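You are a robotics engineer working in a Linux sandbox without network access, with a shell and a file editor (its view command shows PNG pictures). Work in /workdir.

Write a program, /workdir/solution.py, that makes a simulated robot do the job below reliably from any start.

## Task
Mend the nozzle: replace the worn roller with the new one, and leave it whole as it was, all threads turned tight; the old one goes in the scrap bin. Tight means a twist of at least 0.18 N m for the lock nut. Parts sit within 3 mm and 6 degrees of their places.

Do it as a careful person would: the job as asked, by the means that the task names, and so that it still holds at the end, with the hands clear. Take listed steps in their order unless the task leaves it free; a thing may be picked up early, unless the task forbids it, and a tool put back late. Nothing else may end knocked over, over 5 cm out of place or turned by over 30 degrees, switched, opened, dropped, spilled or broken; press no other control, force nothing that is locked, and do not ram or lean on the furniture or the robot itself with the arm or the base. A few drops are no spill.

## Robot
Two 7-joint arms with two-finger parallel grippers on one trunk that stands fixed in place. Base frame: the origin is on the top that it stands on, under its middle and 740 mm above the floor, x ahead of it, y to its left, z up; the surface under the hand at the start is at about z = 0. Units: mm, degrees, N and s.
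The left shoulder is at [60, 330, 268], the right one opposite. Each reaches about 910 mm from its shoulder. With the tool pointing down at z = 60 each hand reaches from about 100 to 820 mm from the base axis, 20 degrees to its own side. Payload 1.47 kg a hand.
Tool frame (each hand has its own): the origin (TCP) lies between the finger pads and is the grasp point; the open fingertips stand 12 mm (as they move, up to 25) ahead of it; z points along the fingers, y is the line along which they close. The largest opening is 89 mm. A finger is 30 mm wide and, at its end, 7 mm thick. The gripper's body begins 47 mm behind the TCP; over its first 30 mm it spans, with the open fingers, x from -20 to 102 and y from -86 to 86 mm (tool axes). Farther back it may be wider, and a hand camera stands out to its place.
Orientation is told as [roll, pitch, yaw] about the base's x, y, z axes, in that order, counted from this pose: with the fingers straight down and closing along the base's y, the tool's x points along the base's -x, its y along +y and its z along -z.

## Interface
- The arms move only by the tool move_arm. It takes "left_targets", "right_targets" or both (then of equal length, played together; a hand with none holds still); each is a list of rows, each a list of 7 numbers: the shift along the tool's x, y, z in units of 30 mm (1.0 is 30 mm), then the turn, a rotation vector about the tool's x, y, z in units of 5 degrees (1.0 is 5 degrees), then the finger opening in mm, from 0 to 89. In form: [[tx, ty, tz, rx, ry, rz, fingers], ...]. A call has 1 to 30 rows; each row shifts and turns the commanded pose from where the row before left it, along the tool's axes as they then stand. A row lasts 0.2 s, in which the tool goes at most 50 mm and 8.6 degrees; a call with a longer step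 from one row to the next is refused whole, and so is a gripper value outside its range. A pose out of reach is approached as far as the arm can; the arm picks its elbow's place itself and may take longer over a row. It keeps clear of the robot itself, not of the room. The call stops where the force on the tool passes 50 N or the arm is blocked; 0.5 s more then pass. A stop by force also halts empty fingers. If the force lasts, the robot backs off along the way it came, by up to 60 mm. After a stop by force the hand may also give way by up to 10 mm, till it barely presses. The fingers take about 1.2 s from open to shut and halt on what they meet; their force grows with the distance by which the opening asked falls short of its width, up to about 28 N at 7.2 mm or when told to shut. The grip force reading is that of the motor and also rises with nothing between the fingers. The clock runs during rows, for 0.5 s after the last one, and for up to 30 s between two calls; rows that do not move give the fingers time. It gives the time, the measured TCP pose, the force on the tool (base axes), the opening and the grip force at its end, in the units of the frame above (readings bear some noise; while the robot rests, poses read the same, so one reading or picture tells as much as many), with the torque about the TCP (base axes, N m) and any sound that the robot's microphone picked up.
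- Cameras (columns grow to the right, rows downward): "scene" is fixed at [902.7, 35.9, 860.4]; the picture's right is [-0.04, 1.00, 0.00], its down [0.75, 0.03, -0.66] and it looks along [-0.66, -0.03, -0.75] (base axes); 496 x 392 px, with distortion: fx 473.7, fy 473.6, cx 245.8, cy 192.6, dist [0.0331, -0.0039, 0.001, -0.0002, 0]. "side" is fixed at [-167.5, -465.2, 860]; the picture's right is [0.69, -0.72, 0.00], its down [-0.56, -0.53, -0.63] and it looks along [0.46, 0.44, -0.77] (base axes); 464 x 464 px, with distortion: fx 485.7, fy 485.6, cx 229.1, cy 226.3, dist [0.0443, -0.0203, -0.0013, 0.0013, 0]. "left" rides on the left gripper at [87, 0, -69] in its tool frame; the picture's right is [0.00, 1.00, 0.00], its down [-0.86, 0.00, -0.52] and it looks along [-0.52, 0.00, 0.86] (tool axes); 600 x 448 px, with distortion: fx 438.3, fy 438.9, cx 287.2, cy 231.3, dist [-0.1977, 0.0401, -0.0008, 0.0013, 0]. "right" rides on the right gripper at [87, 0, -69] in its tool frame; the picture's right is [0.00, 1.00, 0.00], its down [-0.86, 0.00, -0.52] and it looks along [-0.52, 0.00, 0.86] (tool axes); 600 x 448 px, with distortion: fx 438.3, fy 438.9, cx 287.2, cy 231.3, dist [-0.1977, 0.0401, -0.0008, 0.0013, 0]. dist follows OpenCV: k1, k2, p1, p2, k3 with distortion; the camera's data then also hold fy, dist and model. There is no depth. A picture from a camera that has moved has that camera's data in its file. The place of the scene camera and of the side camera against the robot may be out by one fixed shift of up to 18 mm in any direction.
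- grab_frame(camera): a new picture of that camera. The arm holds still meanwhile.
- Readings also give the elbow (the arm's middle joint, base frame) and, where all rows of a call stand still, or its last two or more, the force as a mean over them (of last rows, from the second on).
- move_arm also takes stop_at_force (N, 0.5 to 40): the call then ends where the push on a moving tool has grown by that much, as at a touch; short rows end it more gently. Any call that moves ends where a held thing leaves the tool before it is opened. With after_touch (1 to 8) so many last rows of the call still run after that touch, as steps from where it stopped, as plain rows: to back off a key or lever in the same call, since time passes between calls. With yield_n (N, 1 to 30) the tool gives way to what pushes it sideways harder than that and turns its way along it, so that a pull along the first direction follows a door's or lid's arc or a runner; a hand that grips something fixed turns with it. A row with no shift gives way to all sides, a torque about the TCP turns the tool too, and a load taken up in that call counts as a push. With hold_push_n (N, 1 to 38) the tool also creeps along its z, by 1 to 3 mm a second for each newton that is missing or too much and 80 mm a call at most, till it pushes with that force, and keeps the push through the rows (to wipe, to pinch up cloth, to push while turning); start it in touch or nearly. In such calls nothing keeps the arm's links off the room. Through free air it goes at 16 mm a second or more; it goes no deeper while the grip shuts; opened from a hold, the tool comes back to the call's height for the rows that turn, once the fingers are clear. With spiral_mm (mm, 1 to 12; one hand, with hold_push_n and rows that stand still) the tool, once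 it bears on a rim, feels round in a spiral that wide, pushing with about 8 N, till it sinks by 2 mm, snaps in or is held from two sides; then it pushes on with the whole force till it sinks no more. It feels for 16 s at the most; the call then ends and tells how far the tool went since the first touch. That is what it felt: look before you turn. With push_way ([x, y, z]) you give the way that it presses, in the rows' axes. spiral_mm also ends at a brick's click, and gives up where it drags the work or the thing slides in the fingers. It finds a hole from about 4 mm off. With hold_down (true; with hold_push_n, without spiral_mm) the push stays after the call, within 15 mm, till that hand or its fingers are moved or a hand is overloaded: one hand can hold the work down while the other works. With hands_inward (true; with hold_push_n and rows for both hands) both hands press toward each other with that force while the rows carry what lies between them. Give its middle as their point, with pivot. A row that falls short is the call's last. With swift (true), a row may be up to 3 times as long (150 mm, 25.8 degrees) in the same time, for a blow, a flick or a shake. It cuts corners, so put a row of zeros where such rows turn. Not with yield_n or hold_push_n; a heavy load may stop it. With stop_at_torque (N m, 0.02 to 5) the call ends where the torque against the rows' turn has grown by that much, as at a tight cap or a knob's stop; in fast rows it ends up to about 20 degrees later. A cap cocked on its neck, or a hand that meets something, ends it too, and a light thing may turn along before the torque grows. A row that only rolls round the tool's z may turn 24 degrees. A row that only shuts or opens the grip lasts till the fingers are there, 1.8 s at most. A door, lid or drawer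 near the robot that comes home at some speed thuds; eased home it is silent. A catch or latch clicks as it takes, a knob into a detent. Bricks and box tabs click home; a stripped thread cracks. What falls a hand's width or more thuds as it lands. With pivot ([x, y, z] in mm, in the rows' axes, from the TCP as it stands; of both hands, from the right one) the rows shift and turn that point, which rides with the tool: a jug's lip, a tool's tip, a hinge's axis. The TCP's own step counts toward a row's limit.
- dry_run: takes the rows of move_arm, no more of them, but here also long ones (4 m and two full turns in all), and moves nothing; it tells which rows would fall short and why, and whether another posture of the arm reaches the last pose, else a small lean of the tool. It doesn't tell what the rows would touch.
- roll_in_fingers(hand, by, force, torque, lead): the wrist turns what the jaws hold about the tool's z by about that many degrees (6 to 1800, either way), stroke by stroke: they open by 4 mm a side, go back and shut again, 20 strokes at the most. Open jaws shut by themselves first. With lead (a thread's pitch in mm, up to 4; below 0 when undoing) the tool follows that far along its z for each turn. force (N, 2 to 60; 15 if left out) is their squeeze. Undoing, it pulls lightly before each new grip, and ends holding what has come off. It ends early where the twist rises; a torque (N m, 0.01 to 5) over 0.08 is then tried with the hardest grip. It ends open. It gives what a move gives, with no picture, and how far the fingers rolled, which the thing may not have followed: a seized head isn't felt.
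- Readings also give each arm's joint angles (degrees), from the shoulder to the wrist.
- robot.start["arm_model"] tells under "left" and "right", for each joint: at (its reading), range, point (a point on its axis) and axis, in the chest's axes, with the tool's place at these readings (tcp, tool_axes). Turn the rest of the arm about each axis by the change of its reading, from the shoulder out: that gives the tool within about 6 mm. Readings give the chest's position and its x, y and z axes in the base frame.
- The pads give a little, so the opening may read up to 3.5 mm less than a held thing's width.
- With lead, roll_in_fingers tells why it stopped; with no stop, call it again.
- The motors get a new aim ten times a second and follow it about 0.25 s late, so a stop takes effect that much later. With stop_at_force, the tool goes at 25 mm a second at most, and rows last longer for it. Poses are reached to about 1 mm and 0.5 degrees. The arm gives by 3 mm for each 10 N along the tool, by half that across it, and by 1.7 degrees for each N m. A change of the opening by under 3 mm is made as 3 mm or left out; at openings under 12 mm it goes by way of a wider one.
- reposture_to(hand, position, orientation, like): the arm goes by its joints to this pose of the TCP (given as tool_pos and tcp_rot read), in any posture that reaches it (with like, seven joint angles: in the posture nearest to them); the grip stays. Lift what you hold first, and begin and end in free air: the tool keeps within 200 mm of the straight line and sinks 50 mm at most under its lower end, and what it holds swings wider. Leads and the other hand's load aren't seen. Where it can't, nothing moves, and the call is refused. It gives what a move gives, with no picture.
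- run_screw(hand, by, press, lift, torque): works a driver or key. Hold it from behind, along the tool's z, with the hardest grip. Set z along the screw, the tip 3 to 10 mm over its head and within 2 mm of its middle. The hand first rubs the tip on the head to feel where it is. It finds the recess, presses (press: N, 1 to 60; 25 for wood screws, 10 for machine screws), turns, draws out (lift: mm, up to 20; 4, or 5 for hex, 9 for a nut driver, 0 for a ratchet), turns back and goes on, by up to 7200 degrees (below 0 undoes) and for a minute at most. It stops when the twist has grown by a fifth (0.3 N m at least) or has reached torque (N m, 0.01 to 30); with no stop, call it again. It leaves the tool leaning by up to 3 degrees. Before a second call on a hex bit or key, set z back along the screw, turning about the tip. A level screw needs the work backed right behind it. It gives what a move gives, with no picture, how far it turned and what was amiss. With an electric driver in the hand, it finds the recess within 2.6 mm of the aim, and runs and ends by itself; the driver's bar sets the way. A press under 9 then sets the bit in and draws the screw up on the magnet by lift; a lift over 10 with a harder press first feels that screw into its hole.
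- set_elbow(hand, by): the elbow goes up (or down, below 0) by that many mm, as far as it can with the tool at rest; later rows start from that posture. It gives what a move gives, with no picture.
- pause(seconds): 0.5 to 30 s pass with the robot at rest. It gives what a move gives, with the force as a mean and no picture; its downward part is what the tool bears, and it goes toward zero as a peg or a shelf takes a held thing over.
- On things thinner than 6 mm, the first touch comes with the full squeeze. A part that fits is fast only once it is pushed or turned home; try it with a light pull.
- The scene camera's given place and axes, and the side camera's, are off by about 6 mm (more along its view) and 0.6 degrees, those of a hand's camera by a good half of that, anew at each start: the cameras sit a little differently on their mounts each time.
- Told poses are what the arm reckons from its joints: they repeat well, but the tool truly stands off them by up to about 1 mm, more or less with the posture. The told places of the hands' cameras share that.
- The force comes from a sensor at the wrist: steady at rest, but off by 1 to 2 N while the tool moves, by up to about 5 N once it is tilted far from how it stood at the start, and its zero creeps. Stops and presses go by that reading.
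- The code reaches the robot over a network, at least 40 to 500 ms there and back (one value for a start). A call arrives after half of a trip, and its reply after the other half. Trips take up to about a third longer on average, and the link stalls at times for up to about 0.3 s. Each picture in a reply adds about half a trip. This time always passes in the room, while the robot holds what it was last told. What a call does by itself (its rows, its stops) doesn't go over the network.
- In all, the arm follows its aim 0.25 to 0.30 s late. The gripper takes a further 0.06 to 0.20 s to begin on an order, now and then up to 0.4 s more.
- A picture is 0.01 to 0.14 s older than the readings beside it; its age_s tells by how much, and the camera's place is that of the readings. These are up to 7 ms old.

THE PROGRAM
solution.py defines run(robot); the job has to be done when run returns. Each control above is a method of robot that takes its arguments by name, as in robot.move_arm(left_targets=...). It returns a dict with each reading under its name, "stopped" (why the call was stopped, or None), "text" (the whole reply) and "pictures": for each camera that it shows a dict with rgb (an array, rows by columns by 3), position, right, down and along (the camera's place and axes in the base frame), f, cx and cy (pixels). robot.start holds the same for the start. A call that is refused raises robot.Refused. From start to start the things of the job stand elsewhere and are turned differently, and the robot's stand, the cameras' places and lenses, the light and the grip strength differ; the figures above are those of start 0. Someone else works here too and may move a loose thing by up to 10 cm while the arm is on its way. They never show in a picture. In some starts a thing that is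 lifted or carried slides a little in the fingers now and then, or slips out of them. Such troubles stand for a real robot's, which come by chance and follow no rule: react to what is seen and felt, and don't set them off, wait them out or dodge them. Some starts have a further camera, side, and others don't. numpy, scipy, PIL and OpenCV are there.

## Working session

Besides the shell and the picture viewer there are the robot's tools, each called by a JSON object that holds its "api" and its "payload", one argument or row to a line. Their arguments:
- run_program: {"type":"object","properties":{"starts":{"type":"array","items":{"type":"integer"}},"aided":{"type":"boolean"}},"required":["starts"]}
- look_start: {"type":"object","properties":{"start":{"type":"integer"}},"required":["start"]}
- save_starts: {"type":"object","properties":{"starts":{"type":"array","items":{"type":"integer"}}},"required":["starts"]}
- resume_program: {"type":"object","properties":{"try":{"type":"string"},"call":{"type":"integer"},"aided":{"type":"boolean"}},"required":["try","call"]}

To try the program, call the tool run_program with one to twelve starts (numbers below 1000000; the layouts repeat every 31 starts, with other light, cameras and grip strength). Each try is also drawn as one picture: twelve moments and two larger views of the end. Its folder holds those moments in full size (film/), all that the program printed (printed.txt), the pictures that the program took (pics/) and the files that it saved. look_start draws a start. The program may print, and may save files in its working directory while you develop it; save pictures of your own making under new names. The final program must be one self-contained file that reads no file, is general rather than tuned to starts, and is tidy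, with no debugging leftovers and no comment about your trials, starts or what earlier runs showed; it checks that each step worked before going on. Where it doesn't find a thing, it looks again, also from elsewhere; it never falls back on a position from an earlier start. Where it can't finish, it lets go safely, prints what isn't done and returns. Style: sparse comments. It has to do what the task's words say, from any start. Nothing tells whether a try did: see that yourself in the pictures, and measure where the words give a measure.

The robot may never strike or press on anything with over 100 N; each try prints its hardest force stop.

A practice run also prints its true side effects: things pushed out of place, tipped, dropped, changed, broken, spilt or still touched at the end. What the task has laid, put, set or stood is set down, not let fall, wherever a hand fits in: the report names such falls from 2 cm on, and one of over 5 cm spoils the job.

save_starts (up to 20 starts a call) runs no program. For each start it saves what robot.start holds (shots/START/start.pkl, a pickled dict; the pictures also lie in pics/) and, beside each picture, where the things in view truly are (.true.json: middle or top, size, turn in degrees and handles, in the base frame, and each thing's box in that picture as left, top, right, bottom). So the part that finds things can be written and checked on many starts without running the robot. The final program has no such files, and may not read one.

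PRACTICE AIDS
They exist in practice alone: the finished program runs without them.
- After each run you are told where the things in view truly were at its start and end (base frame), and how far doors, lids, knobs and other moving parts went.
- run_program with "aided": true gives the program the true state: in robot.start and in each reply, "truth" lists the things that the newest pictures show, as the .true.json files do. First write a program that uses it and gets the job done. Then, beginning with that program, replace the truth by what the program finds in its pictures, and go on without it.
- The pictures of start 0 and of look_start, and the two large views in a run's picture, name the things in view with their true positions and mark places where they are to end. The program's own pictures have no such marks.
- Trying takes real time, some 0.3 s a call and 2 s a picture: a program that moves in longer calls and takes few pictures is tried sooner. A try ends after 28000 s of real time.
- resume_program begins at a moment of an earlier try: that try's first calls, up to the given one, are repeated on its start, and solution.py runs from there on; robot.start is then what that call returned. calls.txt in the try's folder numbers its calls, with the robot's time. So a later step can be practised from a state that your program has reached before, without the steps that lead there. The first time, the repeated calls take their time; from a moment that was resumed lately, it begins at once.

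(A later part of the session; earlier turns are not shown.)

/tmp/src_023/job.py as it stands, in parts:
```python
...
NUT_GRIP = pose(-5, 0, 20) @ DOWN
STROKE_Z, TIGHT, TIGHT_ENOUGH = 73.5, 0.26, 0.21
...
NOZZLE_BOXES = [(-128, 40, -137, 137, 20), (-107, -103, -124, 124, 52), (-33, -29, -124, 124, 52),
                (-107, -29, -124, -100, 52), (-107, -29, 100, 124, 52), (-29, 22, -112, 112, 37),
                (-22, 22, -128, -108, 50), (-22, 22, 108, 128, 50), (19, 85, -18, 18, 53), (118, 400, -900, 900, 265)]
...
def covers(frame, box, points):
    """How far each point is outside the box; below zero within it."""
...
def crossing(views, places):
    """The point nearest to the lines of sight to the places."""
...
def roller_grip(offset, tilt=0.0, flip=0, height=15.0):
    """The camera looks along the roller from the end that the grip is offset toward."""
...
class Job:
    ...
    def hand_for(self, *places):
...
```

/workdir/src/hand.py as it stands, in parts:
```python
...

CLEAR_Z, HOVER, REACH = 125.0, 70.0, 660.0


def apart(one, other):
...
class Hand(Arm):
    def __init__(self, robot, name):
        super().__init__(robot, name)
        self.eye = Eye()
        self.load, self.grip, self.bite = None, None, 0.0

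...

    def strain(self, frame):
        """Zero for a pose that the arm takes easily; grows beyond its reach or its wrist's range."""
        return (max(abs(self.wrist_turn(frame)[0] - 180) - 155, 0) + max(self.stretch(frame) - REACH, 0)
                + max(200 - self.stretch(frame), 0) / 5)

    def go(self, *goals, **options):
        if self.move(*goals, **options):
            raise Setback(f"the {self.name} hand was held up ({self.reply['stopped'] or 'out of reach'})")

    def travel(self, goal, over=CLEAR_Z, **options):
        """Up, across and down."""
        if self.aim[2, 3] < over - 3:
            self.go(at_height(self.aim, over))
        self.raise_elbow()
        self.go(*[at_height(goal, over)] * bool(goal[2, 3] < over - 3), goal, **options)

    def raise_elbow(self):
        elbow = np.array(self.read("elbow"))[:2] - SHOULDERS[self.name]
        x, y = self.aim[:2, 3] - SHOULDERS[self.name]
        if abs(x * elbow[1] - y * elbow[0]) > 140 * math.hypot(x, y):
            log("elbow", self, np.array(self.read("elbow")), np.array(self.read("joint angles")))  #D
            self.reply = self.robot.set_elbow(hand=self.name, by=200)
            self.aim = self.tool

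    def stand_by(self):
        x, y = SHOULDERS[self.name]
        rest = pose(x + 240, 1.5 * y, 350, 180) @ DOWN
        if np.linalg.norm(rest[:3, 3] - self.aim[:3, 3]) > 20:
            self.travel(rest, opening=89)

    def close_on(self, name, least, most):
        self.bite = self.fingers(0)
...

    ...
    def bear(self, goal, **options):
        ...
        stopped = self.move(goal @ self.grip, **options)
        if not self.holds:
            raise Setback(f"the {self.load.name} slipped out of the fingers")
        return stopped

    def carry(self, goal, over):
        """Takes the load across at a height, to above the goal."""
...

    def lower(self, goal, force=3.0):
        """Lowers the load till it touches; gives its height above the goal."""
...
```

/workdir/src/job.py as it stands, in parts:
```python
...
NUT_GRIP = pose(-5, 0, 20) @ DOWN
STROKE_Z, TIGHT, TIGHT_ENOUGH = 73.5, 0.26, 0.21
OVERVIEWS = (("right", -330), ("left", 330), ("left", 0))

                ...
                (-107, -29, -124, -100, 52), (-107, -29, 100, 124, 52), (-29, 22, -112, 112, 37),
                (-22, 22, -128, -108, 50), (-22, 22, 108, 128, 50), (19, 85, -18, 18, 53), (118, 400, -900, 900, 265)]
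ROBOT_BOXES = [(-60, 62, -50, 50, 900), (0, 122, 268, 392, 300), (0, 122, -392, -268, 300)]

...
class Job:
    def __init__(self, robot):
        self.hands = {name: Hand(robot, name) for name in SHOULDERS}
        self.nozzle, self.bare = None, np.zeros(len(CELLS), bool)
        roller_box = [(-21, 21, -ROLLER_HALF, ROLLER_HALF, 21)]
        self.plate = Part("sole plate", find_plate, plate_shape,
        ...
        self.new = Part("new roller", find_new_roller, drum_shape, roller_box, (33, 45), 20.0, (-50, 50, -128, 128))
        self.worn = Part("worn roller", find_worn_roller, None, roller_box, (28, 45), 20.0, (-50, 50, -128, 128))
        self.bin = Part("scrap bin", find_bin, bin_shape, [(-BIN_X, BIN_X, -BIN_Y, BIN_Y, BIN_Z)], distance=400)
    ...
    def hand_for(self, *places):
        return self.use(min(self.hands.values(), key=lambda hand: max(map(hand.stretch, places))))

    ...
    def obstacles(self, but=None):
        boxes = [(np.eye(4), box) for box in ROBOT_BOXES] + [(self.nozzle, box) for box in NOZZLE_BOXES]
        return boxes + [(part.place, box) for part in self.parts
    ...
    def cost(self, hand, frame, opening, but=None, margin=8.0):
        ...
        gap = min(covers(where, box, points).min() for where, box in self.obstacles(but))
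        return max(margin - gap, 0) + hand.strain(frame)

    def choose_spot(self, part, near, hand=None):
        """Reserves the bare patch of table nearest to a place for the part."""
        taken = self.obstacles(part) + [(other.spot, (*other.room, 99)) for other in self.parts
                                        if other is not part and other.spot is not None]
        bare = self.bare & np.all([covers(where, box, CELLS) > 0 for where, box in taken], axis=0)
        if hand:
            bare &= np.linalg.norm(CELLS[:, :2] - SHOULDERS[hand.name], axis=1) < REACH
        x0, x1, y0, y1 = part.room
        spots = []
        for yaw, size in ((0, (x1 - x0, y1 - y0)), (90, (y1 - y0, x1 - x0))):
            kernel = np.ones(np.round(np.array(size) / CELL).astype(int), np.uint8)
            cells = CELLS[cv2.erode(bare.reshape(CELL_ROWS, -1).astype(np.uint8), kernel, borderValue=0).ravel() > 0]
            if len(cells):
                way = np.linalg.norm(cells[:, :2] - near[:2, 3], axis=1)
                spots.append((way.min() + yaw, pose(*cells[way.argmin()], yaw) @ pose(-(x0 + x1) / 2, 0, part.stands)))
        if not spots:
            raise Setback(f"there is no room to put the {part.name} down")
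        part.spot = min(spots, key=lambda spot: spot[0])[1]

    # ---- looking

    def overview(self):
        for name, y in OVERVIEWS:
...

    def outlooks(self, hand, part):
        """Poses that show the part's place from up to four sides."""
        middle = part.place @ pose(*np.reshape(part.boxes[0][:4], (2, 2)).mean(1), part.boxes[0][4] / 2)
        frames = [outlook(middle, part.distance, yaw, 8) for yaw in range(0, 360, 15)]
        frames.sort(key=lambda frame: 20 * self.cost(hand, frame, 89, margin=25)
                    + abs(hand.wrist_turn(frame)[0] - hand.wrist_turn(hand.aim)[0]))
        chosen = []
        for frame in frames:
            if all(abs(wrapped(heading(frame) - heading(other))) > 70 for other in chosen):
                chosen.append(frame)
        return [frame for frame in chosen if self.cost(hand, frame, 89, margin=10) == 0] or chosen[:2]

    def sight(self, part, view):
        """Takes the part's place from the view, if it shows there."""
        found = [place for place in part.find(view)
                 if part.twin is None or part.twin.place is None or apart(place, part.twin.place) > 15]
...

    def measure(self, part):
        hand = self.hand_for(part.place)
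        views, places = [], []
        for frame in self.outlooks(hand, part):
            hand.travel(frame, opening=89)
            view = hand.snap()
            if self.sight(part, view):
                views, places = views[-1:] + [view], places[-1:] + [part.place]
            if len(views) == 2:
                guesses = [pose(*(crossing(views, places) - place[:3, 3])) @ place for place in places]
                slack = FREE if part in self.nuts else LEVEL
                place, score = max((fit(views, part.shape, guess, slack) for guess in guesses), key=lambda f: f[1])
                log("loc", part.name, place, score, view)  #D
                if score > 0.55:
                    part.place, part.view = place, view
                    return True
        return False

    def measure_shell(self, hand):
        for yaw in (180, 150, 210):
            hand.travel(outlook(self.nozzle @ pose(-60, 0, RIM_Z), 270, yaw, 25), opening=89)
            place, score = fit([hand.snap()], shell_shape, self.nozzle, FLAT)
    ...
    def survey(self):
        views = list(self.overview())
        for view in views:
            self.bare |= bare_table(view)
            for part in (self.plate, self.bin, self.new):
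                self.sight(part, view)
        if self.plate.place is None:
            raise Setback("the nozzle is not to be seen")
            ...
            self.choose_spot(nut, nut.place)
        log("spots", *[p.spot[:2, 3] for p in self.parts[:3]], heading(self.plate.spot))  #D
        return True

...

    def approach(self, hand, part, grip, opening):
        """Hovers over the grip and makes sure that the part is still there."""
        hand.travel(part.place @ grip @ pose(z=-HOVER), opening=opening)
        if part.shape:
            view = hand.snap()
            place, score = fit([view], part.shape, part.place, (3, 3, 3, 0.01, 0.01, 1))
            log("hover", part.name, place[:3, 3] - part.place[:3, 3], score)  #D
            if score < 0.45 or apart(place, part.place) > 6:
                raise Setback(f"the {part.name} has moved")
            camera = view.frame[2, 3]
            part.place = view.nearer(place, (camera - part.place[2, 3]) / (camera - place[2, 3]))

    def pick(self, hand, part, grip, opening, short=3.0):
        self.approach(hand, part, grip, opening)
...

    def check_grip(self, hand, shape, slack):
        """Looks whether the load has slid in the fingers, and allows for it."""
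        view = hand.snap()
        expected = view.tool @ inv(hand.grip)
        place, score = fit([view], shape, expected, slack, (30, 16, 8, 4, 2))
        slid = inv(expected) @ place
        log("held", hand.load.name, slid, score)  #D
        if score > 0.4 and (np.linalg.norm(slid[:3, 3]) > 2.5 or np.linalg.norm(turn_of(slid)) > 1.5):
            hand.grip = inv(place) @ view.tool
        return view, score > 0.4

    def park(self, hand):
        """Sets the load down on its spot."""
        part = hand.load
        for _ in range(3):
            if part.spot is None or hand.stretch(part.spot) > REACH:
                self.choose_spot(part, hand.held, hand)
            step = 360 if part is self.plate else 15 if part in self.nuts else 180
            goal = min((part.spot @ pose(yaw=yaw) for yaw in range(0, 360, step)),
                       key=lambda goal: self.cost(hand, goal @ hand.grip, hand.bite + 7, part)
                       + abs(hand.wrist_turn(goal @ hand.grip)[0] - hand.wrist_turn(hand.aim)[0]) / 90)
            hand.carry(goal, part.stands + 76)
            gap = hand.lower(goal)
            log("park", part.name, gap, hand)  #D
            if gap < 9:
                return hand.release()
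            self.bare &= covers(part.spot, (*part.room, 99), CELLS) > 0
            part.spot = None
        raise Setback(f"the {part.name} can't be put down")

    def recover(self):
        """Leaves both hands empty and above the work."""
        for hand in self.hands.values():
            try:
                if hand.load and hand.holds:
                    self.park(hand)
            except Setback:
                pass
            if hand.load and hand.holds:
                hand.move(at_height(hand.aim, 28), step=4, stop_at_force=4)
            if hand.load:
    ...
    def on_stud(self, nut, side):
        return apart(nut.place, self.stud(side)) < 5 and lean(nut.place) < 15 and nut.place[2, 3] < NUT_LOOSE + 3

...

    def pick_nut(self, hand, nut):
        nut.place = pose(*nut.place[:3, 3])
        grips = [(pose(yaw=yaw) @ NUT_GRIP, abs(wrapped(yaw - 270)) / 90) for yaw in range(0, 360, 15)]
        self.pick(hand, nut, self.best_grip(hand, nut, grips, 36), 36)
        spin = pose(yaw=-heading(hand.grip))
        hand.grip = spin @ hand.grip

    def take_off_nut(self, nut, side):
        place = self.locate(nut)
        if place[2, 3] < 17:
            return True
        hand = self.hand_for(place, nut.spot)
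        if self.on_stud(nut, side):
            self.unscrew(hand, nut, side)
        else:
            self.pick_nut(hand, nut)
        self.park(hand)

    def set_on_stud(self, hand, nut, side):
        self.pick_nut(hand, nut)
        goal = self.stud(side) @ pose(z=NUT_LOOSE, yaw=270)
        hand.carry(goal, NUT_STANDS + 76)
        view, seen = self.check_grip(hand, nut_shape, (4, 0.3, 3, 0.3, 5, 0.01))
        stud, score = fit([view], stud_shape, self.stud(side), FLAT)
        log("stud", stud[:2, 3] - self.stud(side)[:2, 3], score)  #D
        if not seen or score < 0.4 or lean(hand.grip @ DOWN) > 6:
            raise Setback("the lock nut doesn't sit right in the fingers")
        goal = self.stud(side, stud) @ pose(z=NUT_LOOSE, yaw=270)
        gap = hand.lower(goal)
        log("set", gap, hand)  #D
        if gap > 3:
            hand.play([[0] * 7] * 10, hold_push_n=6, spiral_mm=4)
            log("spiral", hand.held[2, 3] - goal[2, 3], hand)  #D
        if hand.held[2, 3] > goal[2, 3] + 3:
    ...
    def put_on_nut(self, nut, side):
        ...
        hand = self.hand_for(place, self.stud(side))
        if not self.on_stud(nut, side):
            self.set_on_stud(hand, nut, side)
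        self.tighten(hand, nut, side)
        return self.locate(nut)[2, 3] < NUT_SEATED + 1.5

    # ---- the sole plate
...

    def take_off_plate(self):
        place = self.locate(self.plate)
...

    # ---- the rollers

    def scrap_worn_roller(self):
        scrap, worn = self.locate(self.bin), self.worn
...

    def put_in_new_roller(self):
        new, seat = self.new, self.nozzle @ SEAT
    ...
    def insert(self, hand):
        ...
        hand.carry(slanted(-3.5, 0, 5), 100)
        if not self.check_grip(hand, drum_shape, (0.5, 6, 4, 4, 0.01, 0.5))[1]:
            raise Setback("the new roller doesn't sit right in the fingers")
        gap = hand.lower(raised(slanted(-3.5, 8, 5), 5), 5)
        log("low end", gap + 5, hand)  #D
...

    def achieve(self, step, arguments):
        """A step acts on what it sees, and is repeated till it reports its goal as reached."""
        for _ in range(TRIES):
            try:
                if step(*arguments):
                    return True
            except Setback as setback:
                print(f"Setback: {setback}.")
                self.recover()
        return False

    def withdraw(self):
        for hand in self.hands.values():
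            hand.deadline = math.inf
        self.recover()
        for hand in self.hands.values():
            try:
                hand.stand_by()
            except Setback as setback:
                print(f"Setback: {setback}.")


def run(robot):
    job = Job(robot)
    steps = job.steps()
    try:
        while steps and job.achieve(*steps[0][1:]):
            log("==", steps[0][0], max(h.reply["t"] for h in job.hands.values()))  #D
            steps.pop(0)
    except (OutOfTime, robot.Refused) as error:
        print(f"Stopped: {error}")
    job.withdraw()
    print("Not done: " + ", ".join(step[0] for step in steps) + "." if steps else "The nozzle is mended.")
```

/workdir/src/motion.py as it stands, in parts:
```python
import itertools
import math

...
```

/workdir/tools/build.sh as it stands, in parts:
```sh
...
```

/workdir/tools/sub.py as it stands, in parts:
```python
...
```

```bash
cd /workdir; python3 - <<'E'
exec(open('tools/sub.py').read())
M,Vi,P,H,J='motion','vision','parts','hand','job'

# ---- hand
sub(H,"CLEAR_Z, HOVER, REACH = 125.0, 70.0, 660.0\n","CLEAR_Z, HOVER, REACH = 125.0, 70.0, 660.0\nEASY_POSTURE = [-34, -35, 0, 130, 0, 85, -34]\n")
block(H,"    def strain(self, frame):","    def go(",'''    def strain(self, frame):
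        """Zero for a pose that the arm takes easily; grows beyond its reach or its wrist's range."""
        return (max(abs(self.wrist_turn(frame)[0] - 180) - 155, 0) + max(lean(frame @ DOWN) - 66, 0)
                + max(self.stretch(frame) - REACH, 0) + max(200 - self.stretch(frame @ pose(z=-150)), 0) / 5)

''')
block(H,"    def travel(self, goal","    def raise_elbow",'''    def travel(self, goal, over=CLEAR_Z, **options):
        """Up, across and down."""
        if self.aim[2, 3] < over - 3:
            self.go(at_height(self.aim, over))
        self.unwind()
        self.raise_elbow()
        self.go(*[at_height(goal, over)] * bool(goal[2, 3] < over - 3), goal, **options)

    def unwind(self):
        if abs(self.read("joint angles")[2]) > 110:
            log("unwind", self, np.array(self.read("joint angles")))  #D
            self.move(self.rest)
            self.reply = self.robot.reposture_to(hand=self.name, position=self.read("tool_pos"),
                                                 orientation=self.read("tcp_rot"), like=EASY_POSTURE)
            self.aim = self.tool

''')
block(H,"    def stand_by(self):","    def close_on",'''    def stand_by(self):
        if np.linalg.norm(self.rest[:3, 3] - self.aim[:3, 3]) > 20:
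            self.travel(self.rest, opening=89)

''')
sub(H,'''        self.eye = Eye()
''','''        x, y = SHOULDERS[name]
        self.eye, self.rest = Eye(), pose(x + 240, 1.5 * y, 350, 180) @ DOWN
''')
block(H,"    def carry(self, goal, over):","    def lower(",'''    def lift(self, over):
        here = self.aim @ inv(self.grip)
        if here[2, 3] < over - 3 and self.bear(at_height(here, over), step=5, stop_at_force=10):
            raise Setback(f"the {self.load.name} is caught")

    def carry(self, goal, over):
        """Lifts the load, gives it the goal's tilt and takes it across to above the goal."""
        self.lift(over)
        tool = goal @ self.grip
        tilted = pose(yaw=heading(self.aim) - heading(tool)) @ tool @ inv(self.grip)
        tilted[:3, 3] = *(self.aim @ inv(self.grip))[:2, 3], over
        for place in [tilted] * bool(2 < np.linalg.norm(turn_of(inv(self.held) @ tilted)) < 40) + [goal]:
            if self.bear(at_height(place, over), step=30, turn=7):
                raise Setback(f"the {self.load.name} was held up on its way")

''')
sub(H,'''        if not self.holds:
            raise Setback(f"the {self.load.name} slipped out of the fingers")''','''        if not self.holds:
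            log("slip", self, self.reply["stopped"])  #D
            raise Setback(f"the {self.load.name} slipped out of the fingers")''')
sub(H,'''        if self.move(*goals, **options):
''','''        if self.move(*goals, **options):
            log("heldup", self, goals[-1], np.array(self.read("joint angles")))  #D
''')

# ---- job
sub(J,'''OVERVIEWS = (("right", -330), ("left", 330), ("left", 0))''','''OVERVIEWS = (("right", -330), ("left", 330), ("left", 0), ("left", 520), ("right", -520))''')
sub(J,'''(19, 85, -18, 18, 53), (118, 400, -900, 900, 265)]
''','''(19, 85, -18, 18, 53)]
LEAFLET_BOXES = [(x, 400, -900, 900, top) for x, top in ((112, 60), (130, 130), (165, 200), (200, 265))]
''')
sub(J,"self.nozzle, self.bare = None, np.zeros(len(CELLS), bool)","self.nozzle, self.bare, self.blocked = None, np.zeros(len(CELLS), bool), []")
sub(J,'find_worn_roller, None, roller_box, (28, 45)','find_worn_roller, worn_shape, roller_box, (33, 45)')
sub(J,'''        return self.use(min(self.hands.values(), key=lambda hand: max(map(hand.stretch, places))))''',
'''        places = [place for place in places if place is not None]
        return self.use(min(self.hands.values(), key=lambda hand: max(map(hand.stretch, places))))''')
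sub(J,"[(self.nozzle, box) for box in NOZZLE_BOXES]","[(self.nozzle, box) for box in NOZZLE_BOXES + LEAFLET_BOXES]")
sub(J,"        return max(margin - gap, 0) + hand.strain(frame)","        return max(margin - gap, 0) + max(-3 - points[:, 2].min(), 0) + hand.strain(frame)")
block(J,"    def choose_spot(","    # ---- looking",'''    def choose_spot(self, part, near, hand=None):
        """Reserves a free patch of table for the part, near a place and as far as may be seen to be bare."""
        taken = self.obstacles(part) + self.blocked + [(other.spot, (*other.room, 99)) for other in self.parts
                                                       if other is not part and other.spot is not None]
        free = np.all([covers(where, box, CELLS) > 0 for where, box in taken], axis=0)
        if hand:
            free &= np.linalg.norm(CELLS[:, :2] - SHOULDERS[hand.name], axis=1) < REACH
        doubt = np.where(free, 6.0 * ~self.bare, 1e6).reshape(CELL_ROWS, -1)
        doubt[[0, -1]] = doubt[:, [0, -1]] = 1e6
        x0, x1, y0, y1 = part.room
        spots = []
        for yaw, size in ((0, (y1 - y0, x1 - x0)), (90, (x1 - x0, y1 - y0))):
            cost = cv2.boxFilter(doubt, -1, [round(side / CELL) for side in size], normalize=False).ravel()
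            cost += np.linalg.norm(CELLS[:, :2] - near[:2, 3], axis=1) + yaw
            spots.append((cost.min(), pose(*CELLS[cost.argmin()], yaw) @ pose(-(x0 + x1) / 2, 0, part.stands)))
        cost, spot = min(spots, key=lambda spot: spot[0])
        log("spot", part.name, spot, cost)  #D
        if cost > 1e5:
            raise Setback(f"there is no room to put the {part.name} down")
        part.spot = spot

''')
block(J,"    def outlooks(","    def sight(",'''    def outlooks(self, hand, part):
        """Poses that show the part's place along up to four clearly different lines of sight."""
        middle = part.place @ pose(*np.reshape(part.boxes[0][:4], (2, 2)).mean(1), part.boxes[0][4] / 2)
        frames = [(outlook(middle, farther * part.distance, yaw, pitch), penalty) for yaw in range(0, 360, 15)
                  for farther, pitch, penalty in ((1, 8, 0), (1.4, 8, 250), (1, 30, 300))]
        frames.sort(key=lambda f: 20 * self.cost(hand, f[0], 89, margin=25) + f[1]
                    + abs(hand.wrist_turn(f[0])[0] - hand.wrist_turn(hand.aim)[0]))
        chosen = []
        for frame, _ in frames:
            if (all(lean(inv(frame @ CAMERA) @ other @ CAMERA) > 21 for other in chosen)
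                    and self.cost(hand, frame, 89, margin=10) < 4):
                chosen.append(frame)
        return chosen[:4]

''')
block(J,"    def measure(self, part):","    def measure_shell",'''    def measure(self, part):
        hand, before = self.hand_for(part.place), part.place
        views, places = [], []
        for frame in self.outlooks(hand, part):
            hand.travel(frame, opening=89)
            view = hand.snap()
            if not self.sight(part, view):
                log("unseen", part.name, hand)  #D
                continue
            views, places = views[-1:] + [view], places[-1:] + [part.place]
            if len(views) == 2:
                guesses = [pose(*(crossing(views, places) - place[:3, 3])) @ place for place in (*places, before)]
                fits = [fit(views, part.shape, guess, FREE if part in self.nuts else LEVEL) for guess in guesses]
                place, score = max(fits, key=lambda f: f[1] + 0.1 * (lean(inv(before) @ f[0]) < 20))
                log("loc", part.name, place, score, view)  #D
                if score > 0.55:
                    part.place, part.view = place, view
                    return True
        return False

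''')
sub(J,'''        views = list(self.overview())
        for view in views:
            self.bare |= bare_table(view)
            for part in (self.plate, self.bin, self.new):
                self.sight(part, view)
''','''        sought = (self.plate, self.bin, self.new)
        for count, view in enumerate(self.overview()):
            self.bare |= bare_table(view)
            for part in sought:
                self.sight(part, view)
            if count >= 2 and all(part.place is not None for part in sought):
                break
''')
sub(J,'''        log("spots", *[p.spot[:2, 3] for p in self.parts[:3]], heading(self.plate.spot))  #D
''','')
block(J,"    def approach(","    def pick(",'''    def approach(self, hand, part, grip, opening):
        """Hovers over the grip and makes sure that the part is still there."""
        hand.travel(part.place @ grip @ pose(z=-HOVER), opening=opening)
        view = hand.snap()
        place, score = fit([view], part.shape, part.place, (3, 3, 3, 0.01, 0.01, 1))
        log("hover", part.name, place[:3, 3] - part.place[:3, 3], score)  #D
        if score < 0.45 or apart(place, part.place) > 6:
            raise Setback(f"the {part.name} has moved")
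        camera = view.frame[2, 3]
        part.place = view.nearer(place, (camera - part.place[2, 3]) / (camera - place[2, 3]))

''')
block(J,"    def check_grip(","    def recover(",'''    def check_grip(self, hand, shape, slack):
        """Looks whether the load has slid or tipped in the fingers, and allows for it."""
        view = hand.snap()
        expected = view.tool @ inv(hand.grip)
        for tip in (0, -10, 10, -20, 20):
            guess = view.tool @ pose(z=18, pitch=tip) @ pose(z=-18) @ inv(hand.grip)
            place, score = fit([view], shape, guess, slack, (30, 16, 8, 4, 2))
            slid = inv(expected) @ place
            log("held", hand.load.name, slid, score)  #D
            if score > 0.4:
                if np.linalg.norm(slid[:3, 3]) > 2.5 or np.linalg.norm(turn_of(slid)) > 1.5:
                    hand.grip = inv(place) @ view.tool
                return view
        raise Setback(f"the {hand.load.name} doesn't sit right in the fingers")

    def ways_down(self, hand):
        """The poses that the load may take on its spot, each with a penalty. A fallen nut is turned upright."""
        part = hand.load
        if part in self.nuts and lean(part.place) > FALLEN:
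            goals = [part.spot @ pose(yaw=yaw, pitch=-slant) for yaw in range(0, 360, 15) for slant in (0, 13, 90, 103)]
            return [(goal, lean(goal) / 8 + abs(hand.wrist_turn(goal)[0] - 180) / 20) for goal in goals]
        step = 360 if part is self.plate else 15 if part in self.nuts else 180
        goals = [part.spot @ pose(yaw=yaw) for yaw in range(0, 360, step)]
        return [(goal, abs(hand.wrist_turn(goal @ hand.grip)[0] - hand.wrist_turn(hand.aim)[0]) / 90) for goal in goals]

    def park(self, hand):
        """Sets the load down on its spot."""
        part = hand.load
        for _ in range(3):
            if part.spot is None or hand.stretch(part.spot) > REACH:
                self.choose_spot(part, hand.held, hand)
            goal = min(self.ways_down(hand), key=lambda g: self.cost(hand, g[0] @ hand.grip, hand.bite + 7, part) + g[1])[0]
            hand.carry(goal, part.stands + 76)
            gap = hand.lower(goal)
            log("park", part.name, gap, hand, goal)  #D
            if gap < 9:
                return hand.release()
            self.blocked.append((part.spot, (*np.multiply(part.room, 0.5), 99)))
            part.spot = None
        raise Setback(f"the {part.name} can't be put down")

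''')
sub(J,"STROKE_Z, TIGHT, TIGHT_ENOUGH = 73.5, 0.26, 0.21","STROKE_Z, TIGHT, TIGHT_ENOUGH, FALLEN = 73.5, 0.26, 0.21, 25")
sub(J,"return apart(nut.place, self.stud(side)) < 5 and lean(nut.place) < 15 and nut.place[2, 3] < NUT_LOOSE + 3",
      "return apart(nut.place, self.stud(side)) < 5 and nut.place[2, 3] < NUT_LOOSE + 3")
block(J,"    def pick_nut(","    def set_on_stud(",'''    def pick_nut(self, hand, nut):
        nut.place = pose(*nut.place[:3, 3])
        grips = [(pose(yaw=yaw) @ NUT_GRIP, abs(wrapped(yaw - 270)) / 90) for yaw in range(0, 360, 15)]
        self.pick(hand, nut, self.best_grip(hand, nut, grips, 36), 36)
        hand.grip = pose(yaw=-heading(hand.grip)) @ hand.grip

    def stand_up(self, hand, nut):
        """Takes a fallen nut across its wheel, from the side that lets the hand tilt it upright."""
        x, y, _ = nut.place[:3, 2]
        level = pose(*nut.place[:3, 3], math.degrees(math.atan2(-y, -x)))
        nut.place = level @ pose(pitch=-lean(nut.place))
        grips = []
        for yaw, pitch, penalty in ((0, -15, 0), (0, 0, 4), (180, 0, 6)):
            tool = level @ pose(yaw=yaw, pitch=pitch) @ NUT_GRIP
            tool = raised(tool, max(1.5 - apply(tool, outline(36))[:, 2].min(), 0))
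            grips.append((inv(nut.place) @ tool, penalty))
        self.pick(hand, nut, self.best_grip(hand, nut, grips, 36), 36)
        self.park(hand)

    def take_off_nut(self, nut, side):
        place = self.locate(nut)
        if place[2, 3] < 20 and lean(place) < FALLEN:
            return True
        hand = self.hand_for(place, nut.spot)
        if self.on_stud(nut, side):
            self.unscrew(hand, nut, side)
        elif lean(place) > FALLEN:
            return self.stand_up(hand, nut)
        else:
            self.pick_nut(hand, nut)
        self.park(hand)

''')
sub(J,'''        view, seen = self.check_grip(hand, nut_shape, (4, 0.3, 3, 0.3, 5, 0.01))
''','''        view = self.check_grip(hand, nut_shape, (4, 0.3, 3, 0.3, 5, 0.01))
''')
sub(J,'''        if not seen or score < 0.4 or lean(hand.grip @ DOWN) > 6:
            raise Setback("the lock nut doesn't sit right in the fingers")
        goal = self.stud(side, stud) @ pose(z=NUT_LOOSE, yaw=270)
''','''        if score > 0.4:
            goal = self.stud(side, stud) @ pose(z=NUT_LOOSE, yaw=270)
''')
sub(J,'''        if not self.on_stud(nut, side):
            self.set_on_stud(hand, nut, side)
''','''        if not self.on_stud(nut, side):
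            if lean(place) > FALLEN:
                return self.stand_up(hand, nut)
            self.set_on_stud(hand, nut, side)
''')
block(J,"    def take_off_plate(","    # ---- the rollers",'''    def park_plate(self):
        hand = self.hand_for(self.plate.place, self.plate.spot)
        if self.plate.spot is None:
            self.choose_spot(self.plate, self.plate.place, hand)
        self.pick_plate(hand, self.plate.spot)
        self.park(hand)

    def take_off_plate(self):
        place = self.locate(self.plate)
        if place[2, 3] < 10 - DECK_Z and lean(place) < 5:
            return True
        self.park_plate()

    def put_on_plate(self):
        place = self.locate(self.plate)
        if apart(place, self.nozzle) < 3 and abs(place[2, 3]) < 1.5 and lean(place) < 1.2:
            self.nozzle = pose(*place[:2, 3], 0, heading(place))
            return True
        if place[2, 3] > 20 - DECK_Z and apart(place, self.nozzle) < 200:
            return self.park_plate()
        hand = self.hand_for(place, self.nozzle)
        self.measure_shell(hand)
        self.pick_plate(hand, self.nozzle)
        hand.carry(self.nozzle, 42)
        self.check_grip(hand, held_plate_shape, (0.5, 6, 5, 4, 0.5, 0.5))
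        gap = hand.lower(self.nozzle, 4)
        log("plate", gap, hand)  #D
        if gap > 3:
            hand.play([[0] * 7] * 10, hold_push_n=7, spiral_mm=4)
            log("spiral", hand.held[2, 3], hand)  #D
        if hand.held[2, 3] > 3:
            raise Setback("the sole plate doesn't find its studs")
        hand.release()

''')
block(J,"    def scrap_worn_roller(","    def put_in_new_roller(",'''    def feel_in(self, hand, goal):
        """Gets the fingers down between roller and walls; the torque tells which of them has landed on a rim."""
        for _ in range(10):
            hand.move(at_height(goal, RIM_Z + 19), step=3, stop_at_force=5, rest=2)
            force, torque = hand.force, np.array(hand.read("torque"))
            hand.move(at_height(goal, hand.tool[2, 3] - 5), step=2, rest=2)
            log("feel", hand)  #D
            if hand.force[2] - force[2] < 3:
                hand.move(goal, step=3, stop_at_force=10)
                return
            hand.move(at_height(goal, hand.tool[2, 3] + 2.5))
            goal = goal @ pose(y=0.6 * np.sign((lever := hand_torque - torque) @ goal[:3, 0]))
        raise Setback("the fingers can't get at the worn roller")

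    def scrap_worn_roller(self):
        scrap, place = self.locate(self.bin), self.locate(self.worn)
        scrap = pose(*scrap[:2, 3], 0, wrapped(heading(scrap), 180))
        x, y, z = (inv(scrap) @ place)[:3, 3]
        if abs(x) < BIN_X - 20 and abs(y) < 35 and z < BIN_FLOOR + 30:
            return True
        hand = self.hand_for(place, scrap)
        grips = [(roller_grip(offset, 0, flip, 16), abs(offset) / 15) for offset in range(-60, 61, 15) for flip in (0, 180)]
        if covers(self.nozzle, (-103, -33, -40, 40, RIM_Z), place[None, :3, 3])[0] < 0:
            grip = min(grips, key=lambda g: hand.strain(place @ g[0]) + g[1])[0]
            self.approach(hand, self.worn, grip, 41)
            self.feel_in(hand, self.worn.place @ grip)
            self.take(hand, self.worn)
        else:
            self.pick(hand, self.worn, self.best_grip(hand, self.worn, grips, 52), 52, short=5)
        log("worn", hand)  #D
        goal = min((scrap @ pose(z=BIN_FLOOR + 20, yaw=yaw) for yaw in (0, 180)),
                   key=lambda goal: abs(hand.wrist_turn(goal @ hand.grip)[0] - 180))
        hand.lift(105)
        self.check_grip(hand, worn_shape, (0.5, 0.5, 4, 8, 0.01, 0.5))
        hand.carry(goal, 105)
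        self.check_grip(hand, worn_shape, (0.5, 0.5, 4, 8, 0.01, 0.5))
        gap = hand.lower(goal)
        log("bin", gap, hand)  #D
        if gap > 10:
            raise Setback("the worn roller doesn't go into the bin")
        hand.release()

''')
sub(J,'''            log("feel", hand)  #D
''','''            log("feel", hand)  #D
            side = np.sign((hand.read("torque") - torque) @ goal[:3, 0])
''')
sub(J,"goal = goal @ pose(y=0.6 * np.sign((lever := hand_torque - torque) @ goal[:3, 0]))","goal = goal @ pose(y=0.6 * side)")
sub(J,'''        if not self.check_grip(hand, drum_shape, (0.5, 6, 4, 4, 0.01, 0.5))[1]:
            raise Setback("the new roller doesn't sit right in the fingers")
''','''        self.check_grip(hand, drum_shape, (0.5, 6, 4, 4, 0.01, 0.5))
''')
block(J,"    def achieve(",None,'''    def achieve(self, step, arguments):
        """A step acts on what it sees, and is repeated till it reports its goal as reached."""
        for _ in range(TRIES):
            try:
                if step(*arguments):
                    return True
            except self.troubles as trouble:
                print(f"Setback: {trouble}.")
                self.recover()
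        return False

    def withdraw(self):
        for hand in self.hands.values():
            hand.deadline = math.inf
        self.recover()
        for hand in self.hands.values():
            with contextlib.suppress(*self.troubles):
                hand.stand_by()


def run(robot):
    job = Job(robot)
    steps = job.steps()
    try:
        while steps and job.achieve(*steps[0][1:]):
            mark(job, steps[0][0])  #D
            steps.pop(0)
    except OutOfTime:
        print("Out of time.")
    finally:
        job.withdraw()
    print("Not done: " + ", ".join(step[0] for step in steps) + "." if steps else "The nozzle is mended.")
''')
sub(J,'''        self.hands = {name: Hand(robot, name) for name in SHOULDERS}
''','''        self.hands = {name: Hand(robot, name) for name in SHOULDERS}
        self.troubles = (Setback, robot.Refused, np.linalg.LinAlgError)
''')
sub(J,'''            try:
                if hand.load and hand.holds:
                    self.park(hand)
            except Setback:
                pass
''','''            if hand.load and hand.holds:
                with contextlib.suppress(*self.troubles):
                    self.park(hand)
''')
sub(M,"import itertools\n","import contextlib\nimport itertools\n")
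E
cat >> tools/log.py <<'E'


import pickle
CALLS = [0]
class Counting:
    def __init__(self, robot): self._r = robot
    def __getattr__(self, k):
        v = getattr(self._r, k)
        if k in ("start", "Refused") or not callable(v): return v
        def f(*a, **kw):
            CALLS[0] += 1
            return v(*a, **kw)
        return f
def mark(job, name):
    log("==", name, max(h.reply["t"] for h in job.hands.values()), "call", CALLS[0])
    pickle.dump(dict(nozzle=job.nozzle, bare=np.packbits(job.bare), blocked=job.blocked, parts=[(p.place, p.spot) for p in job.parts],
                     eyes={n: (h.eye.mount, h.eye.gain) for n, h in job.hands.items()}), open(f"state_{CALLS[0]}.pkl", "wb"))
def restore(robot, data):
    s = pickle.loads(data); job = Job(robot)
    job.nozzle, job.bare, job.blocked = s["nozzle"], np.unpackbits(s["bare"])[:len(CELLS)].astype(bool), s["blocked"]
    for p, (a, b) in zip(job.parts, s["parts"]): p.place, p.spot = a, b
    for n, h in job.hands.items(): h.eye.mount, h.eye.gain = s["eyes"][n]
    return job
_run = run
def run(robot):
    _run(Counting(robot))
E
tools/build.sh dev
```

```text
1310 solution.py
```

{"api": "run_program", "payload": {
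  "starts": [1,2,3,5,8,9,13,17,4,6,10,27]
}}

```text
start 1: the program ran to its end; ended at 987 s after 500 calls; force stops 0; side effects: none; picture: runs/026_start1/film.png
truly, at the start (base frame, mm): new roller middle [264.0, -239.0, 23.0], turned 167.0 degrees; sole plate middle [306.0, 20.0, 45.0], turned -90.0 degrees; lock nut middle [352.0, 96.0, 46.0], turned -90.0 degrees; lock nut middle [352.0, -56.0, 46.0], turned -90.0 degrees; worn roller middle [284.0, 20.0, 36.0], turned -90.0 degrees; scrap bin top [265.0, 345.0, 8.0], turned -90.0 degrees; leaflet middle [594.0, -78.0, 133.0], turned -78.0 degrees; turbo nozzle middle [339.0, 20.0, 31.0], turned -90.0 degrees; scrap bin middle [265.0, 345.0, 35.0], turned -90.0 degrees
truly, at the end (base frame, mm): new roller middle [285.0, 20.0, 36.0], turned -91.0 degrees; sole plate middle [305.0, 20.0, 45.0], turned -91.0 degrees; lock nut middle [353.0, 95.0, 46.0], turned 89.0 degrees; lock nut middle [351.0, -57.0, 46.0], turned 50.0 degrees; worn roller middle [265.0, 343.0, 28.0], turned 90.0 degrees; scrap bin top [265.0, 345.0, 8.0], turned -90.0 degrees; scrap bin middle [265.0, 345.0, 35.0], turned -90.0 degrees
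The nozzle is mended.

start 2: the program ran to its end; ended at 1027 s after 471 calls; force stops 0; side effects: none; picture: runs/026_start2/film.png
truly, at the start (base frame, mm): new roller middle [171.0, -498.0, 23.0], turned -141.0 degrees; sole plate middle [306.0, -130.0, 45.0], turned -90.0 degrees; lock nut middle [352.0, -54.0, 46.0], turned -90.0 degrees; lock nut middle [352.0, -206.0, 46.0], turned -90.0 degrees; worn roller middle [284.0, -130.0, 36.0], turned -90.0 degrees; scrap bin top [265.0, 195.0, 8.0], turned -90.0 degrees; leaflet middle [613.0, -134.0, 133.0], turned -98.0 degrees; turbo nozzle middle [339.0, -130.0, 31.0], turned -90.0 degrees; scrap bin middle [265.0, 195.0, 35.0], turned -90.0 degrees
truly, at the end (base frame, mm): new roller middle [284.0, -129.0, 36.0], turned 89.0 degrees; sole plate middle [305.0, -129.0, 45.0], turned -91.0 degrees; lock nut middle [353.0, -54.0, 46.0], turned -70.0 degrees; lock nut middle [351.0, -206.0, 46.0], turned 53.0 degrees; worn roller middle [266.0, 197.0, 28.0], turned -90.0 degrees; scrap bin top [265.0, 195.0, 8.0], turned -90.0 degrees; scrap bin middle [265.0, 195.0, 35.0], turned -90.0 degrees
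The nozzle is mended.

start 3: the program ran to its end; ended at 1130 s after 657 calls; force stops 0; side effects: none; picture: runs/026_start3/film.png
truly, at the start (base frame, mm): new roller middle [146.0, -141.0, 20.0], turned -101.0 degrees; sole plate middle [306.0, -130.0, 45.0], turned -90.0 degrees; lock nut middle [352.0, -54.0, 46.0], turned -90.0 degrees; lock nut middle [352.0, -206.0, 46.0], turned -90.0 degrees; worn roller middle [284.0, -130.0, 36.0], turned -90.0 degrees; scrap bin top [265.0, 195.0, 8.0], turned -90.0 degrees; leaflet middle [592.0, -260.0, 133.0], turned -79.0 degrees; turbo nozzle middle [338.0, -130.0, 31.0], turned -90.0 degrees; scrap bin middle [265.0, 195.0, 35.0], turned -90.0 degrees
truly, at the end (base frame, mm): new roller middle [284.0, -131.0, 36.0], turned -90.0 degrees; sole plate middle [306.0, -131.0, 45.0], turned -90.0 degrees; lock nut middle [392.0, 131.0, 9.0], turned 60.0 degrees; lock nut middle [543.0, 320.0, 13.0], turned 44.0 degrees; worn roller middle [268.0, 197.0, 28.0], turned -90.0 degrees; scrap bin top [265.0, 195.0, 8.0], turned -90.0 degrees; scrap bin middle [265.0, 195.0, 35.0], turned -90.0 degrees
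Setback: the fingers can't get at the sole plate.
Setback: the lock nut slipped out of the fingers.
Setback: the lock nut is not to be seen.
Setback: the lock nut is not to be seen.
Setback: the lock nut is not to be seen.
Setback: the lock nut is not to be seen.
Setback: the lock nut is not to be seen.
Setback: the lock nut is not to be seen.
Setback: the lock nut is not to be seen.
Not done: tightening the right lock nut, tightening the left lock nut.

start 5: the program ran to its end; ended at 984 s after 510 calls; force stops 0; side effects: none; picture: runs/026_start5/film.png
truly, at the start (base frame, mm): new roller middle [154.0, -172.0, 23.0], turned -36.0 degrees; sole plate middle [306.0, 70.0, 45.0], turned -90.0 degrees; lock nut middle [352.0, 146.0, 46.0], turned -90.0 degrees; lock nut middle [352.0, -6.0, 46.0], turned -90.0 degrees; worn roller middle [284.0, 70.0, 36.0], turned -90.0 degrees; scrap bin top [265.0, 395.0, 8.0], turned -90.0 degrees; scrap bin middle [265.0, 395.0, 35.0], turned -90.0 degrees; leaflet middle [567.0, 79.0, 133.0], turned -93.0 degrees; turbo nozzle middle [339.0, 70.0, 31.0], turned -90.0 degrees
truly, at the end (base frame, mm): new roller middle [283.0, 69.0, 36.0], turned -90.0 degrees; sole plate middle [305.0, 70.0, 45.0], turned -90.0 degrees; lock nut middle [352.0, 145.0, 46.0], turned -116.0 degrees; lock nut middle [351.0, -7.0, 46.0], turned 69.0 degrees; worn roller middle [265.0, 394.0, 28.0], turned 90.0 degrees; scrap bin top [265.0, 395.0, 8.0], turned -90.0 degrees; scrap bin middle [265.0, 395.0, 35.0], turned -90.0 degrees
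Setback: the sole plate slipped out of the fingers.
The nozzle is mended.

start 8: the program ran to its end; ended at 1118 s after 565 calls; force stops 0; side effects: none; picture: runs/026_start8/film.png
truly, at the start (base frame, mm): new roller middle [226.0, -470.0, 24.0], turned 162.0 degrees; sole plate middle [306.0, -130.0, 45.0], turned -90.0 degrees; lock nut middle [352.0, -54.0, 46.0], turned -90.0 degrees; lock nut middle [352.0, -206.0, 46.0], turned -90.0 degrees; worn roller middle [284.0, -130.0, 36.0], turned -90.0 degrees; leaflet middle [603.0, -71.0, 133.0], turned -97.0 degrees; turbo nozzle middle [339.0, -130.0, 31.0], turned -90.0 degrees; scrap bin middle [265.0, 195.0, 35.0], turned -90.0 degrees
truly, at the end (base frame, mm): new roller middle [283.0, -131.0, 36.0], turned -90.0 degrees; sole plate middle [304.0, -131.0, 45.0], turned -90.0 degrees; lock nut middle [351.0, -55.0, 46.0], turned 24.0 degrees; lock nut middle [351.0, -207.0, 46.0], turned -120.0 degrees; worn roller middle [265.0, 197.0, 28.0], turned -90.0 degrees; scrap bin middle [265.0, 195.0, 35.0], turned -90.0 degrees
Setback: there is no room to put the sole plate down.
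Setback: the fingers missed the sole plate.
The nozzle is mended.

start 9: the program ran to its end; ended at 1144 s after 538 calls; force stops 0; side effects: none; picture: runs/026_start9/film.png
truly, at the start (base frame, mm): new roller middle [297.0, -286.0, 21.0], turned 102.0 degrees; sole plate middle [306.0, 70.0, 45.0], turned -90.0 degrees; lock nut middle [352.0, 146.0, 46.0], turned -90.0 degrees; lock nut middle [352.0, -6.0, 46.0], turned -90.0 degrees; worn roller middle [284.0, 70.0, 36.0], turned -90.0 degrees; scrap bin top [265.0, 395.0, 8.0], turned -90.0 degrees; leaflet middle [581.0, 3.0, 133.0], turned -89.0 degrees; scrap bin middle [265.0, 395.0, 35.0], turned -90.0 degrees; turbo nozzle middle [339.0, 70.0, 31.0], turned -90.0 degrees
truly, at the end (base frame, mm): new roller middle [283.0, 69.0, 36.0], turned -90.0 degrees; sole plate middle [304.0, 69.0, 45.0], turned -90.0 degrees; lock nut middle [352.0, 145.0, 46.0], turned 61.0 degrees; lock nut middle [351.0, -7.0, 46.0], turned 69.0 degrees; worn roller middle [265.0, 395.0, 28.0], turned 90.0 degrees; scrap bin top [265.0, 395.0, 8.0], turned -90.0 degrees; scrap bin middle [265.0, 395.0, 35.0], turned -90.0 degrees
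Setback: the right hand was held up (out of reach).
Setback: the sole plate slipped out of the fingers.
Setback: the lock nut slipped out of the fingers.
The nozzle is mended.

start 13: the program ran to its end; ended at 1119 s after 523 calls; force stops 0; side effects: none; picture: runs/026_start13/film.png
truly, at the start (base frame, mm): new roller middle [350.0, -388.0, 21.0], turned -72.0 degrees; sole plate middle [306.0, -30.0, 45.0], turned -90.0 degrees; lock nut middle [352.0, 46.0, 46.0], turned -90.0 degrees; lock nut middle [352.0, -106.0, 46.0], turned -90.0 degrees; worn roller middle [284.0, -30.0, 36.0], turned -90.0 degrees; scrap bin top [265.0, 295.0, 8.0], turned -90.0 degrees; leaflet middle [594.0, 54.0, 133.0], turned -79.0 degrees; turbo nozzle middle [338.0, -30.0, 31.0], turned -90.0 degrees; scrap bin middle [265.0, 295.0, 35.0], turned -90.0 degrees
truly, at the end (base frame, mm): new roller middle [283.0, -30.0, 36.0], turned -90.0 degrees; sole plate middle [305.0, -29.0, 45.0], turned -90.0 degrees; lock nut middle [351.0, 46.0, 46.0], turned 69.0 degrees; lock nut middle [351.0, -106.0, 46.0], turned -116.0 degrees; worn roller middle [265.0, 298.0, 28.0], turned -89.0 degrees; scrap bin top [265.0, 295.0, 8.0], turned -90.0 degrees; scrap bin middle [265.0, 295.0, 35.0], turned -90.0 degrees
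Setback: the new roller slipped out of the fingers.
The nozzle is mended.

start 17: the program ran to its end; ended at 990 s after 523 calls; force stops 0; side effects: none; picture: runs/026_start17/film.png
truly, at the start (base frame, mm): new roller middle [437.0, -265.0, 20.0], turned 97.0 degrees; sole plate middle [306.0, 20.0, 45.0], turned -90.0 degrees; lock nut middle [352.0, 96.0, 46.0], turned -90.0 degrees; lock nut middle [352.0, -56.0, 46.0], turned -90.0 degrees; worn roller middle [284.0, 20.0, 36.0], turned -90.0 degrees; scrap bin top [265.0, 345.0, 8.0], turned -90.0 degrees; turbo nozzle middle [339.0, 20.0, 31.0], turned -90.0 degrees; scrap bin middle [265.0, 345.0, 35.0], turned -90.0 degrees; leaflet middle [605.0, 22.0, 133.0], turned -86.0 degrees
truly, at the end (base frame, mm): new roller middle [283.0, 20.0, 36.0], turned 90.0 degrees; sole plate middle [305.0, 20.0, 45.0], turned -90.0 degrees; lock nut middle [351.0, 95.0, 46.0], turned 67.0 degrees; lock nut middle [351.0, -57.0, 46.0], turned 54.0 degrees; worn roller middle [266.0, 345.0, 28.0], turned 90.0 degrees; scrap bin top [265.0, 345.0, 8.0], turned -90.0 degrees; scrap bin middle [265.0, 345.0, 35.0], turned -90.0 degrees
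Setback: the fingers can't get at the sole plate.
The nozzle is mended.

start 4: the program ran to its end; ended at 1327 s after 607 calls; force stops 0; side effects: none; picture: runs/026_start4/film.png
truly, at the start (base frame, mm): new roller middle [231.0, -198.0, 24.0], turned 45.0 degrees; sole plate middle [306.0, 70.0, 45.0], turned -90.0 degrees; lock nut middle [352.0, 146.0, 46.0], turned -90.0 degrees; lock nut middle [352.0, -6.0, 46.0], turned -90.0 degrees; worn roller middle [284.0, 70.0, 36.0], turned -90.0 degrees; scrap bin top [265.0, 395.0, 8.0], turned -90.0 degrees; leaflet middle [589.0, -41.0, 133.0], turned -94.0 degrees; scrap bin middle [265.0, 395.0, 35.0], turned -90.0 degrees; turbo nozzle middle [339.0, 70.0, 31.0], turned -90.0 degrees
truly, at the end (base frame, mm): new roller middle [285.0, 70.0, 36.0], turned 90.0 degrees; sole plate middle [306.0, 70.0, 45.0], turned -90.0 degrees; lock nut middle [350.0, 269.0, 9.0], turned 0.0 degrees; lock nut middle [353.0, -6.0, 46.0], turned 51.0 degrees; worn roller middle [266.0, 393.0, 28.0], turned 90.0 degrees; scrap bin top [265.0, 395.0, 8.0], turned -90.0 degrees; scrap bin middle [265.0, 395.0, 35.0], turned -90.0 degrees
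Setback: the worn roller slipped out of the fingers.
Setback: the sole plate slipped out of the fingers.
Setback: the lock nut slipped out of the fingers.
Setback: the fingers can't get at the lock nut.
Setback: the fingers can't get at the lock nut.
Setback: the lock nut is not to be seen.
Setback: the lock nut is not to be seen.
Setback: the lock nut is not to be seen.
Setback: the lock nut is not to be seen.
Setback: the lock nut is not to be seen.
Not done: tightening the left lock nut.

start 6: the program ran to its end; ended at 904 s after 474 calls; force stops 0; side effects: none; picture: runs/026_start6/film.png
truly, at the start (base frame, mm): new roller middle [232.0, -291.0, 24.0], turned -30.0 degrees; sole plate middle [306.0, -30.0, 45.0], turned -90.0 degrees; lock nut middle [352.0, 46.0, 46.0], turned -90.0 degrees; lock nut middle [352.0, -106.0, 46.0], turned -90.0 degrees; worn roller middle [284.0, -30.0, 36.0], turned -90.0 degrees; scrap bin top [265.0, 295.0, 8.0], turned -90.0 degrees; scrap bin middle [265.0, 295.0, 35.0], turned -90.0 degrees; leaflet middle [578.0, -156.0, 133.0], turned -89.0 degrees; turbo nozzle middle [338.0, -30.0, 31.0], turned -90.0 degrees
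truly, at the end (base frame, mm): new roller middle [283.0, -29.0, 36.0], turned 90.0 degrees; sole plate middle [304.0, -29.0, 45.0], turned -90.0 degrees; lock nut middle [351.0, 47.0, 46.0], turned -51.0 degrees; lock nut middle [351.0, -105.0, 46.0], turned -125.0 degrees; worn roller middle [265.0, 296.0, 28.0], turned -90.0 degrees; scrap bin top [265.0, 295.0, 8.0], turned -90.0 degrees; scrap bin middle [265.0, 295.0, 35.0], turned -90.0 degrees
Setback: the new roller has moved.
The nozzle is mended.

start 10: the program ran to its end; ended at 1091 s after 493 calls; force stops 0; side effects: none; picture: runs/026_start10/film.png
truly, at the start (base frame, mm): new roller middle [301.0, -427.0, 22.0], turned -18.0 degrees; sole plate middle [306.0, -80.0, 45.0], turned -90.0 degrees; lock nut middle [352.0, -4.0, 46.0], turned -90.0 degrees; lock nut middle [352.0, -156.0, 46.0], turned -90.0 degrees; worn roller middle [284.0, -80.0, 36.0], turned -90.0 degrees; scrap bin top [265.0, 245.0, 8.0], turned -90.0 degrees; turbo nozzle middle [338.0, -80.0, 31.0], turned -90.0 degrees; leaflet middle [593.0, -176.0, 133.0], turned -87.0 degrees; scrap bin middle [265.0, 245.0, 35.0], turned -90.0 degrees
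truly, at the end (base frame, mm): new roller middle [284.0, -80.0, 36.0], turned 90.0 degrees; sole plate middle [305.0, -80.0, 45.0], turned -91.0 degrees; lock nut middle [353.0, -5.0, 46.0], turned -21.0 degrees; lock nut middle [351.0, -157.0, 46.0], turned -126.0 degrees; worn roller middle [267.0, 245.0, 28.0], turned -90.0 degrees; scrap bin top [265.0, 245.0, 8.0], turned -90.0 degrees; scrap bin middle [265.0, 245.0, 35.0], turned -90.0 degrees
The nozzle is mended.

start 27: the program ran to its end; ended at 973 s after 467 calls; force stops 0; side effects: none; picture: runs/026_start27/film.png
truly, at the start (base frame, mm): new roller middle [159.0, -163.0, 23.0], turned -33.0 degrees; sole plate middle [306.0, 170.0, 45.0], turned -90.0 degrees; lock nut middle [352.0, 246.0, 46.0], turned -90.0 degrees; lock nut middle [352.0, 94.0, 46.0], turned -90.0 degrees; worn roller middle [284.0, 170.0, 36.0], turned -90.0 degrees; scrap bin top [265.0, 495.0, 8.0], turned -90.0 degrees; leaflet middle [620.0, 129.0, 133.0], turned -89.0 degrees; scrap bin middle [265.0, 495.0, 35.0], turned -90.0 degrees; turbo nozzle middle [339.0, 170.0, 31.0], turned -90.0 degrees
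truly, at the end (base frame, mm): new roller middle [283.0, 171.0, 36.0], turned -90.0 degrees; sole plate middle [304.0, 171.0, 45.0], turned -90.0 degrees; lock nut middle [351.0, 247.0, 46.0], turned -106.0 degrees; lock nut middle [351.0, 95.0, 46.0], turned -113.0 degrees; worn roller middle [266.0, 495.0, 28.0], turned 90.0 degrees; scrap bin top [265.0, 495.0, 8.0], turned -90.0 degrees; scrap bin middle [265.0, 495.0, 35.0], turned -90.0 degrees
The nozzle is mended.
```

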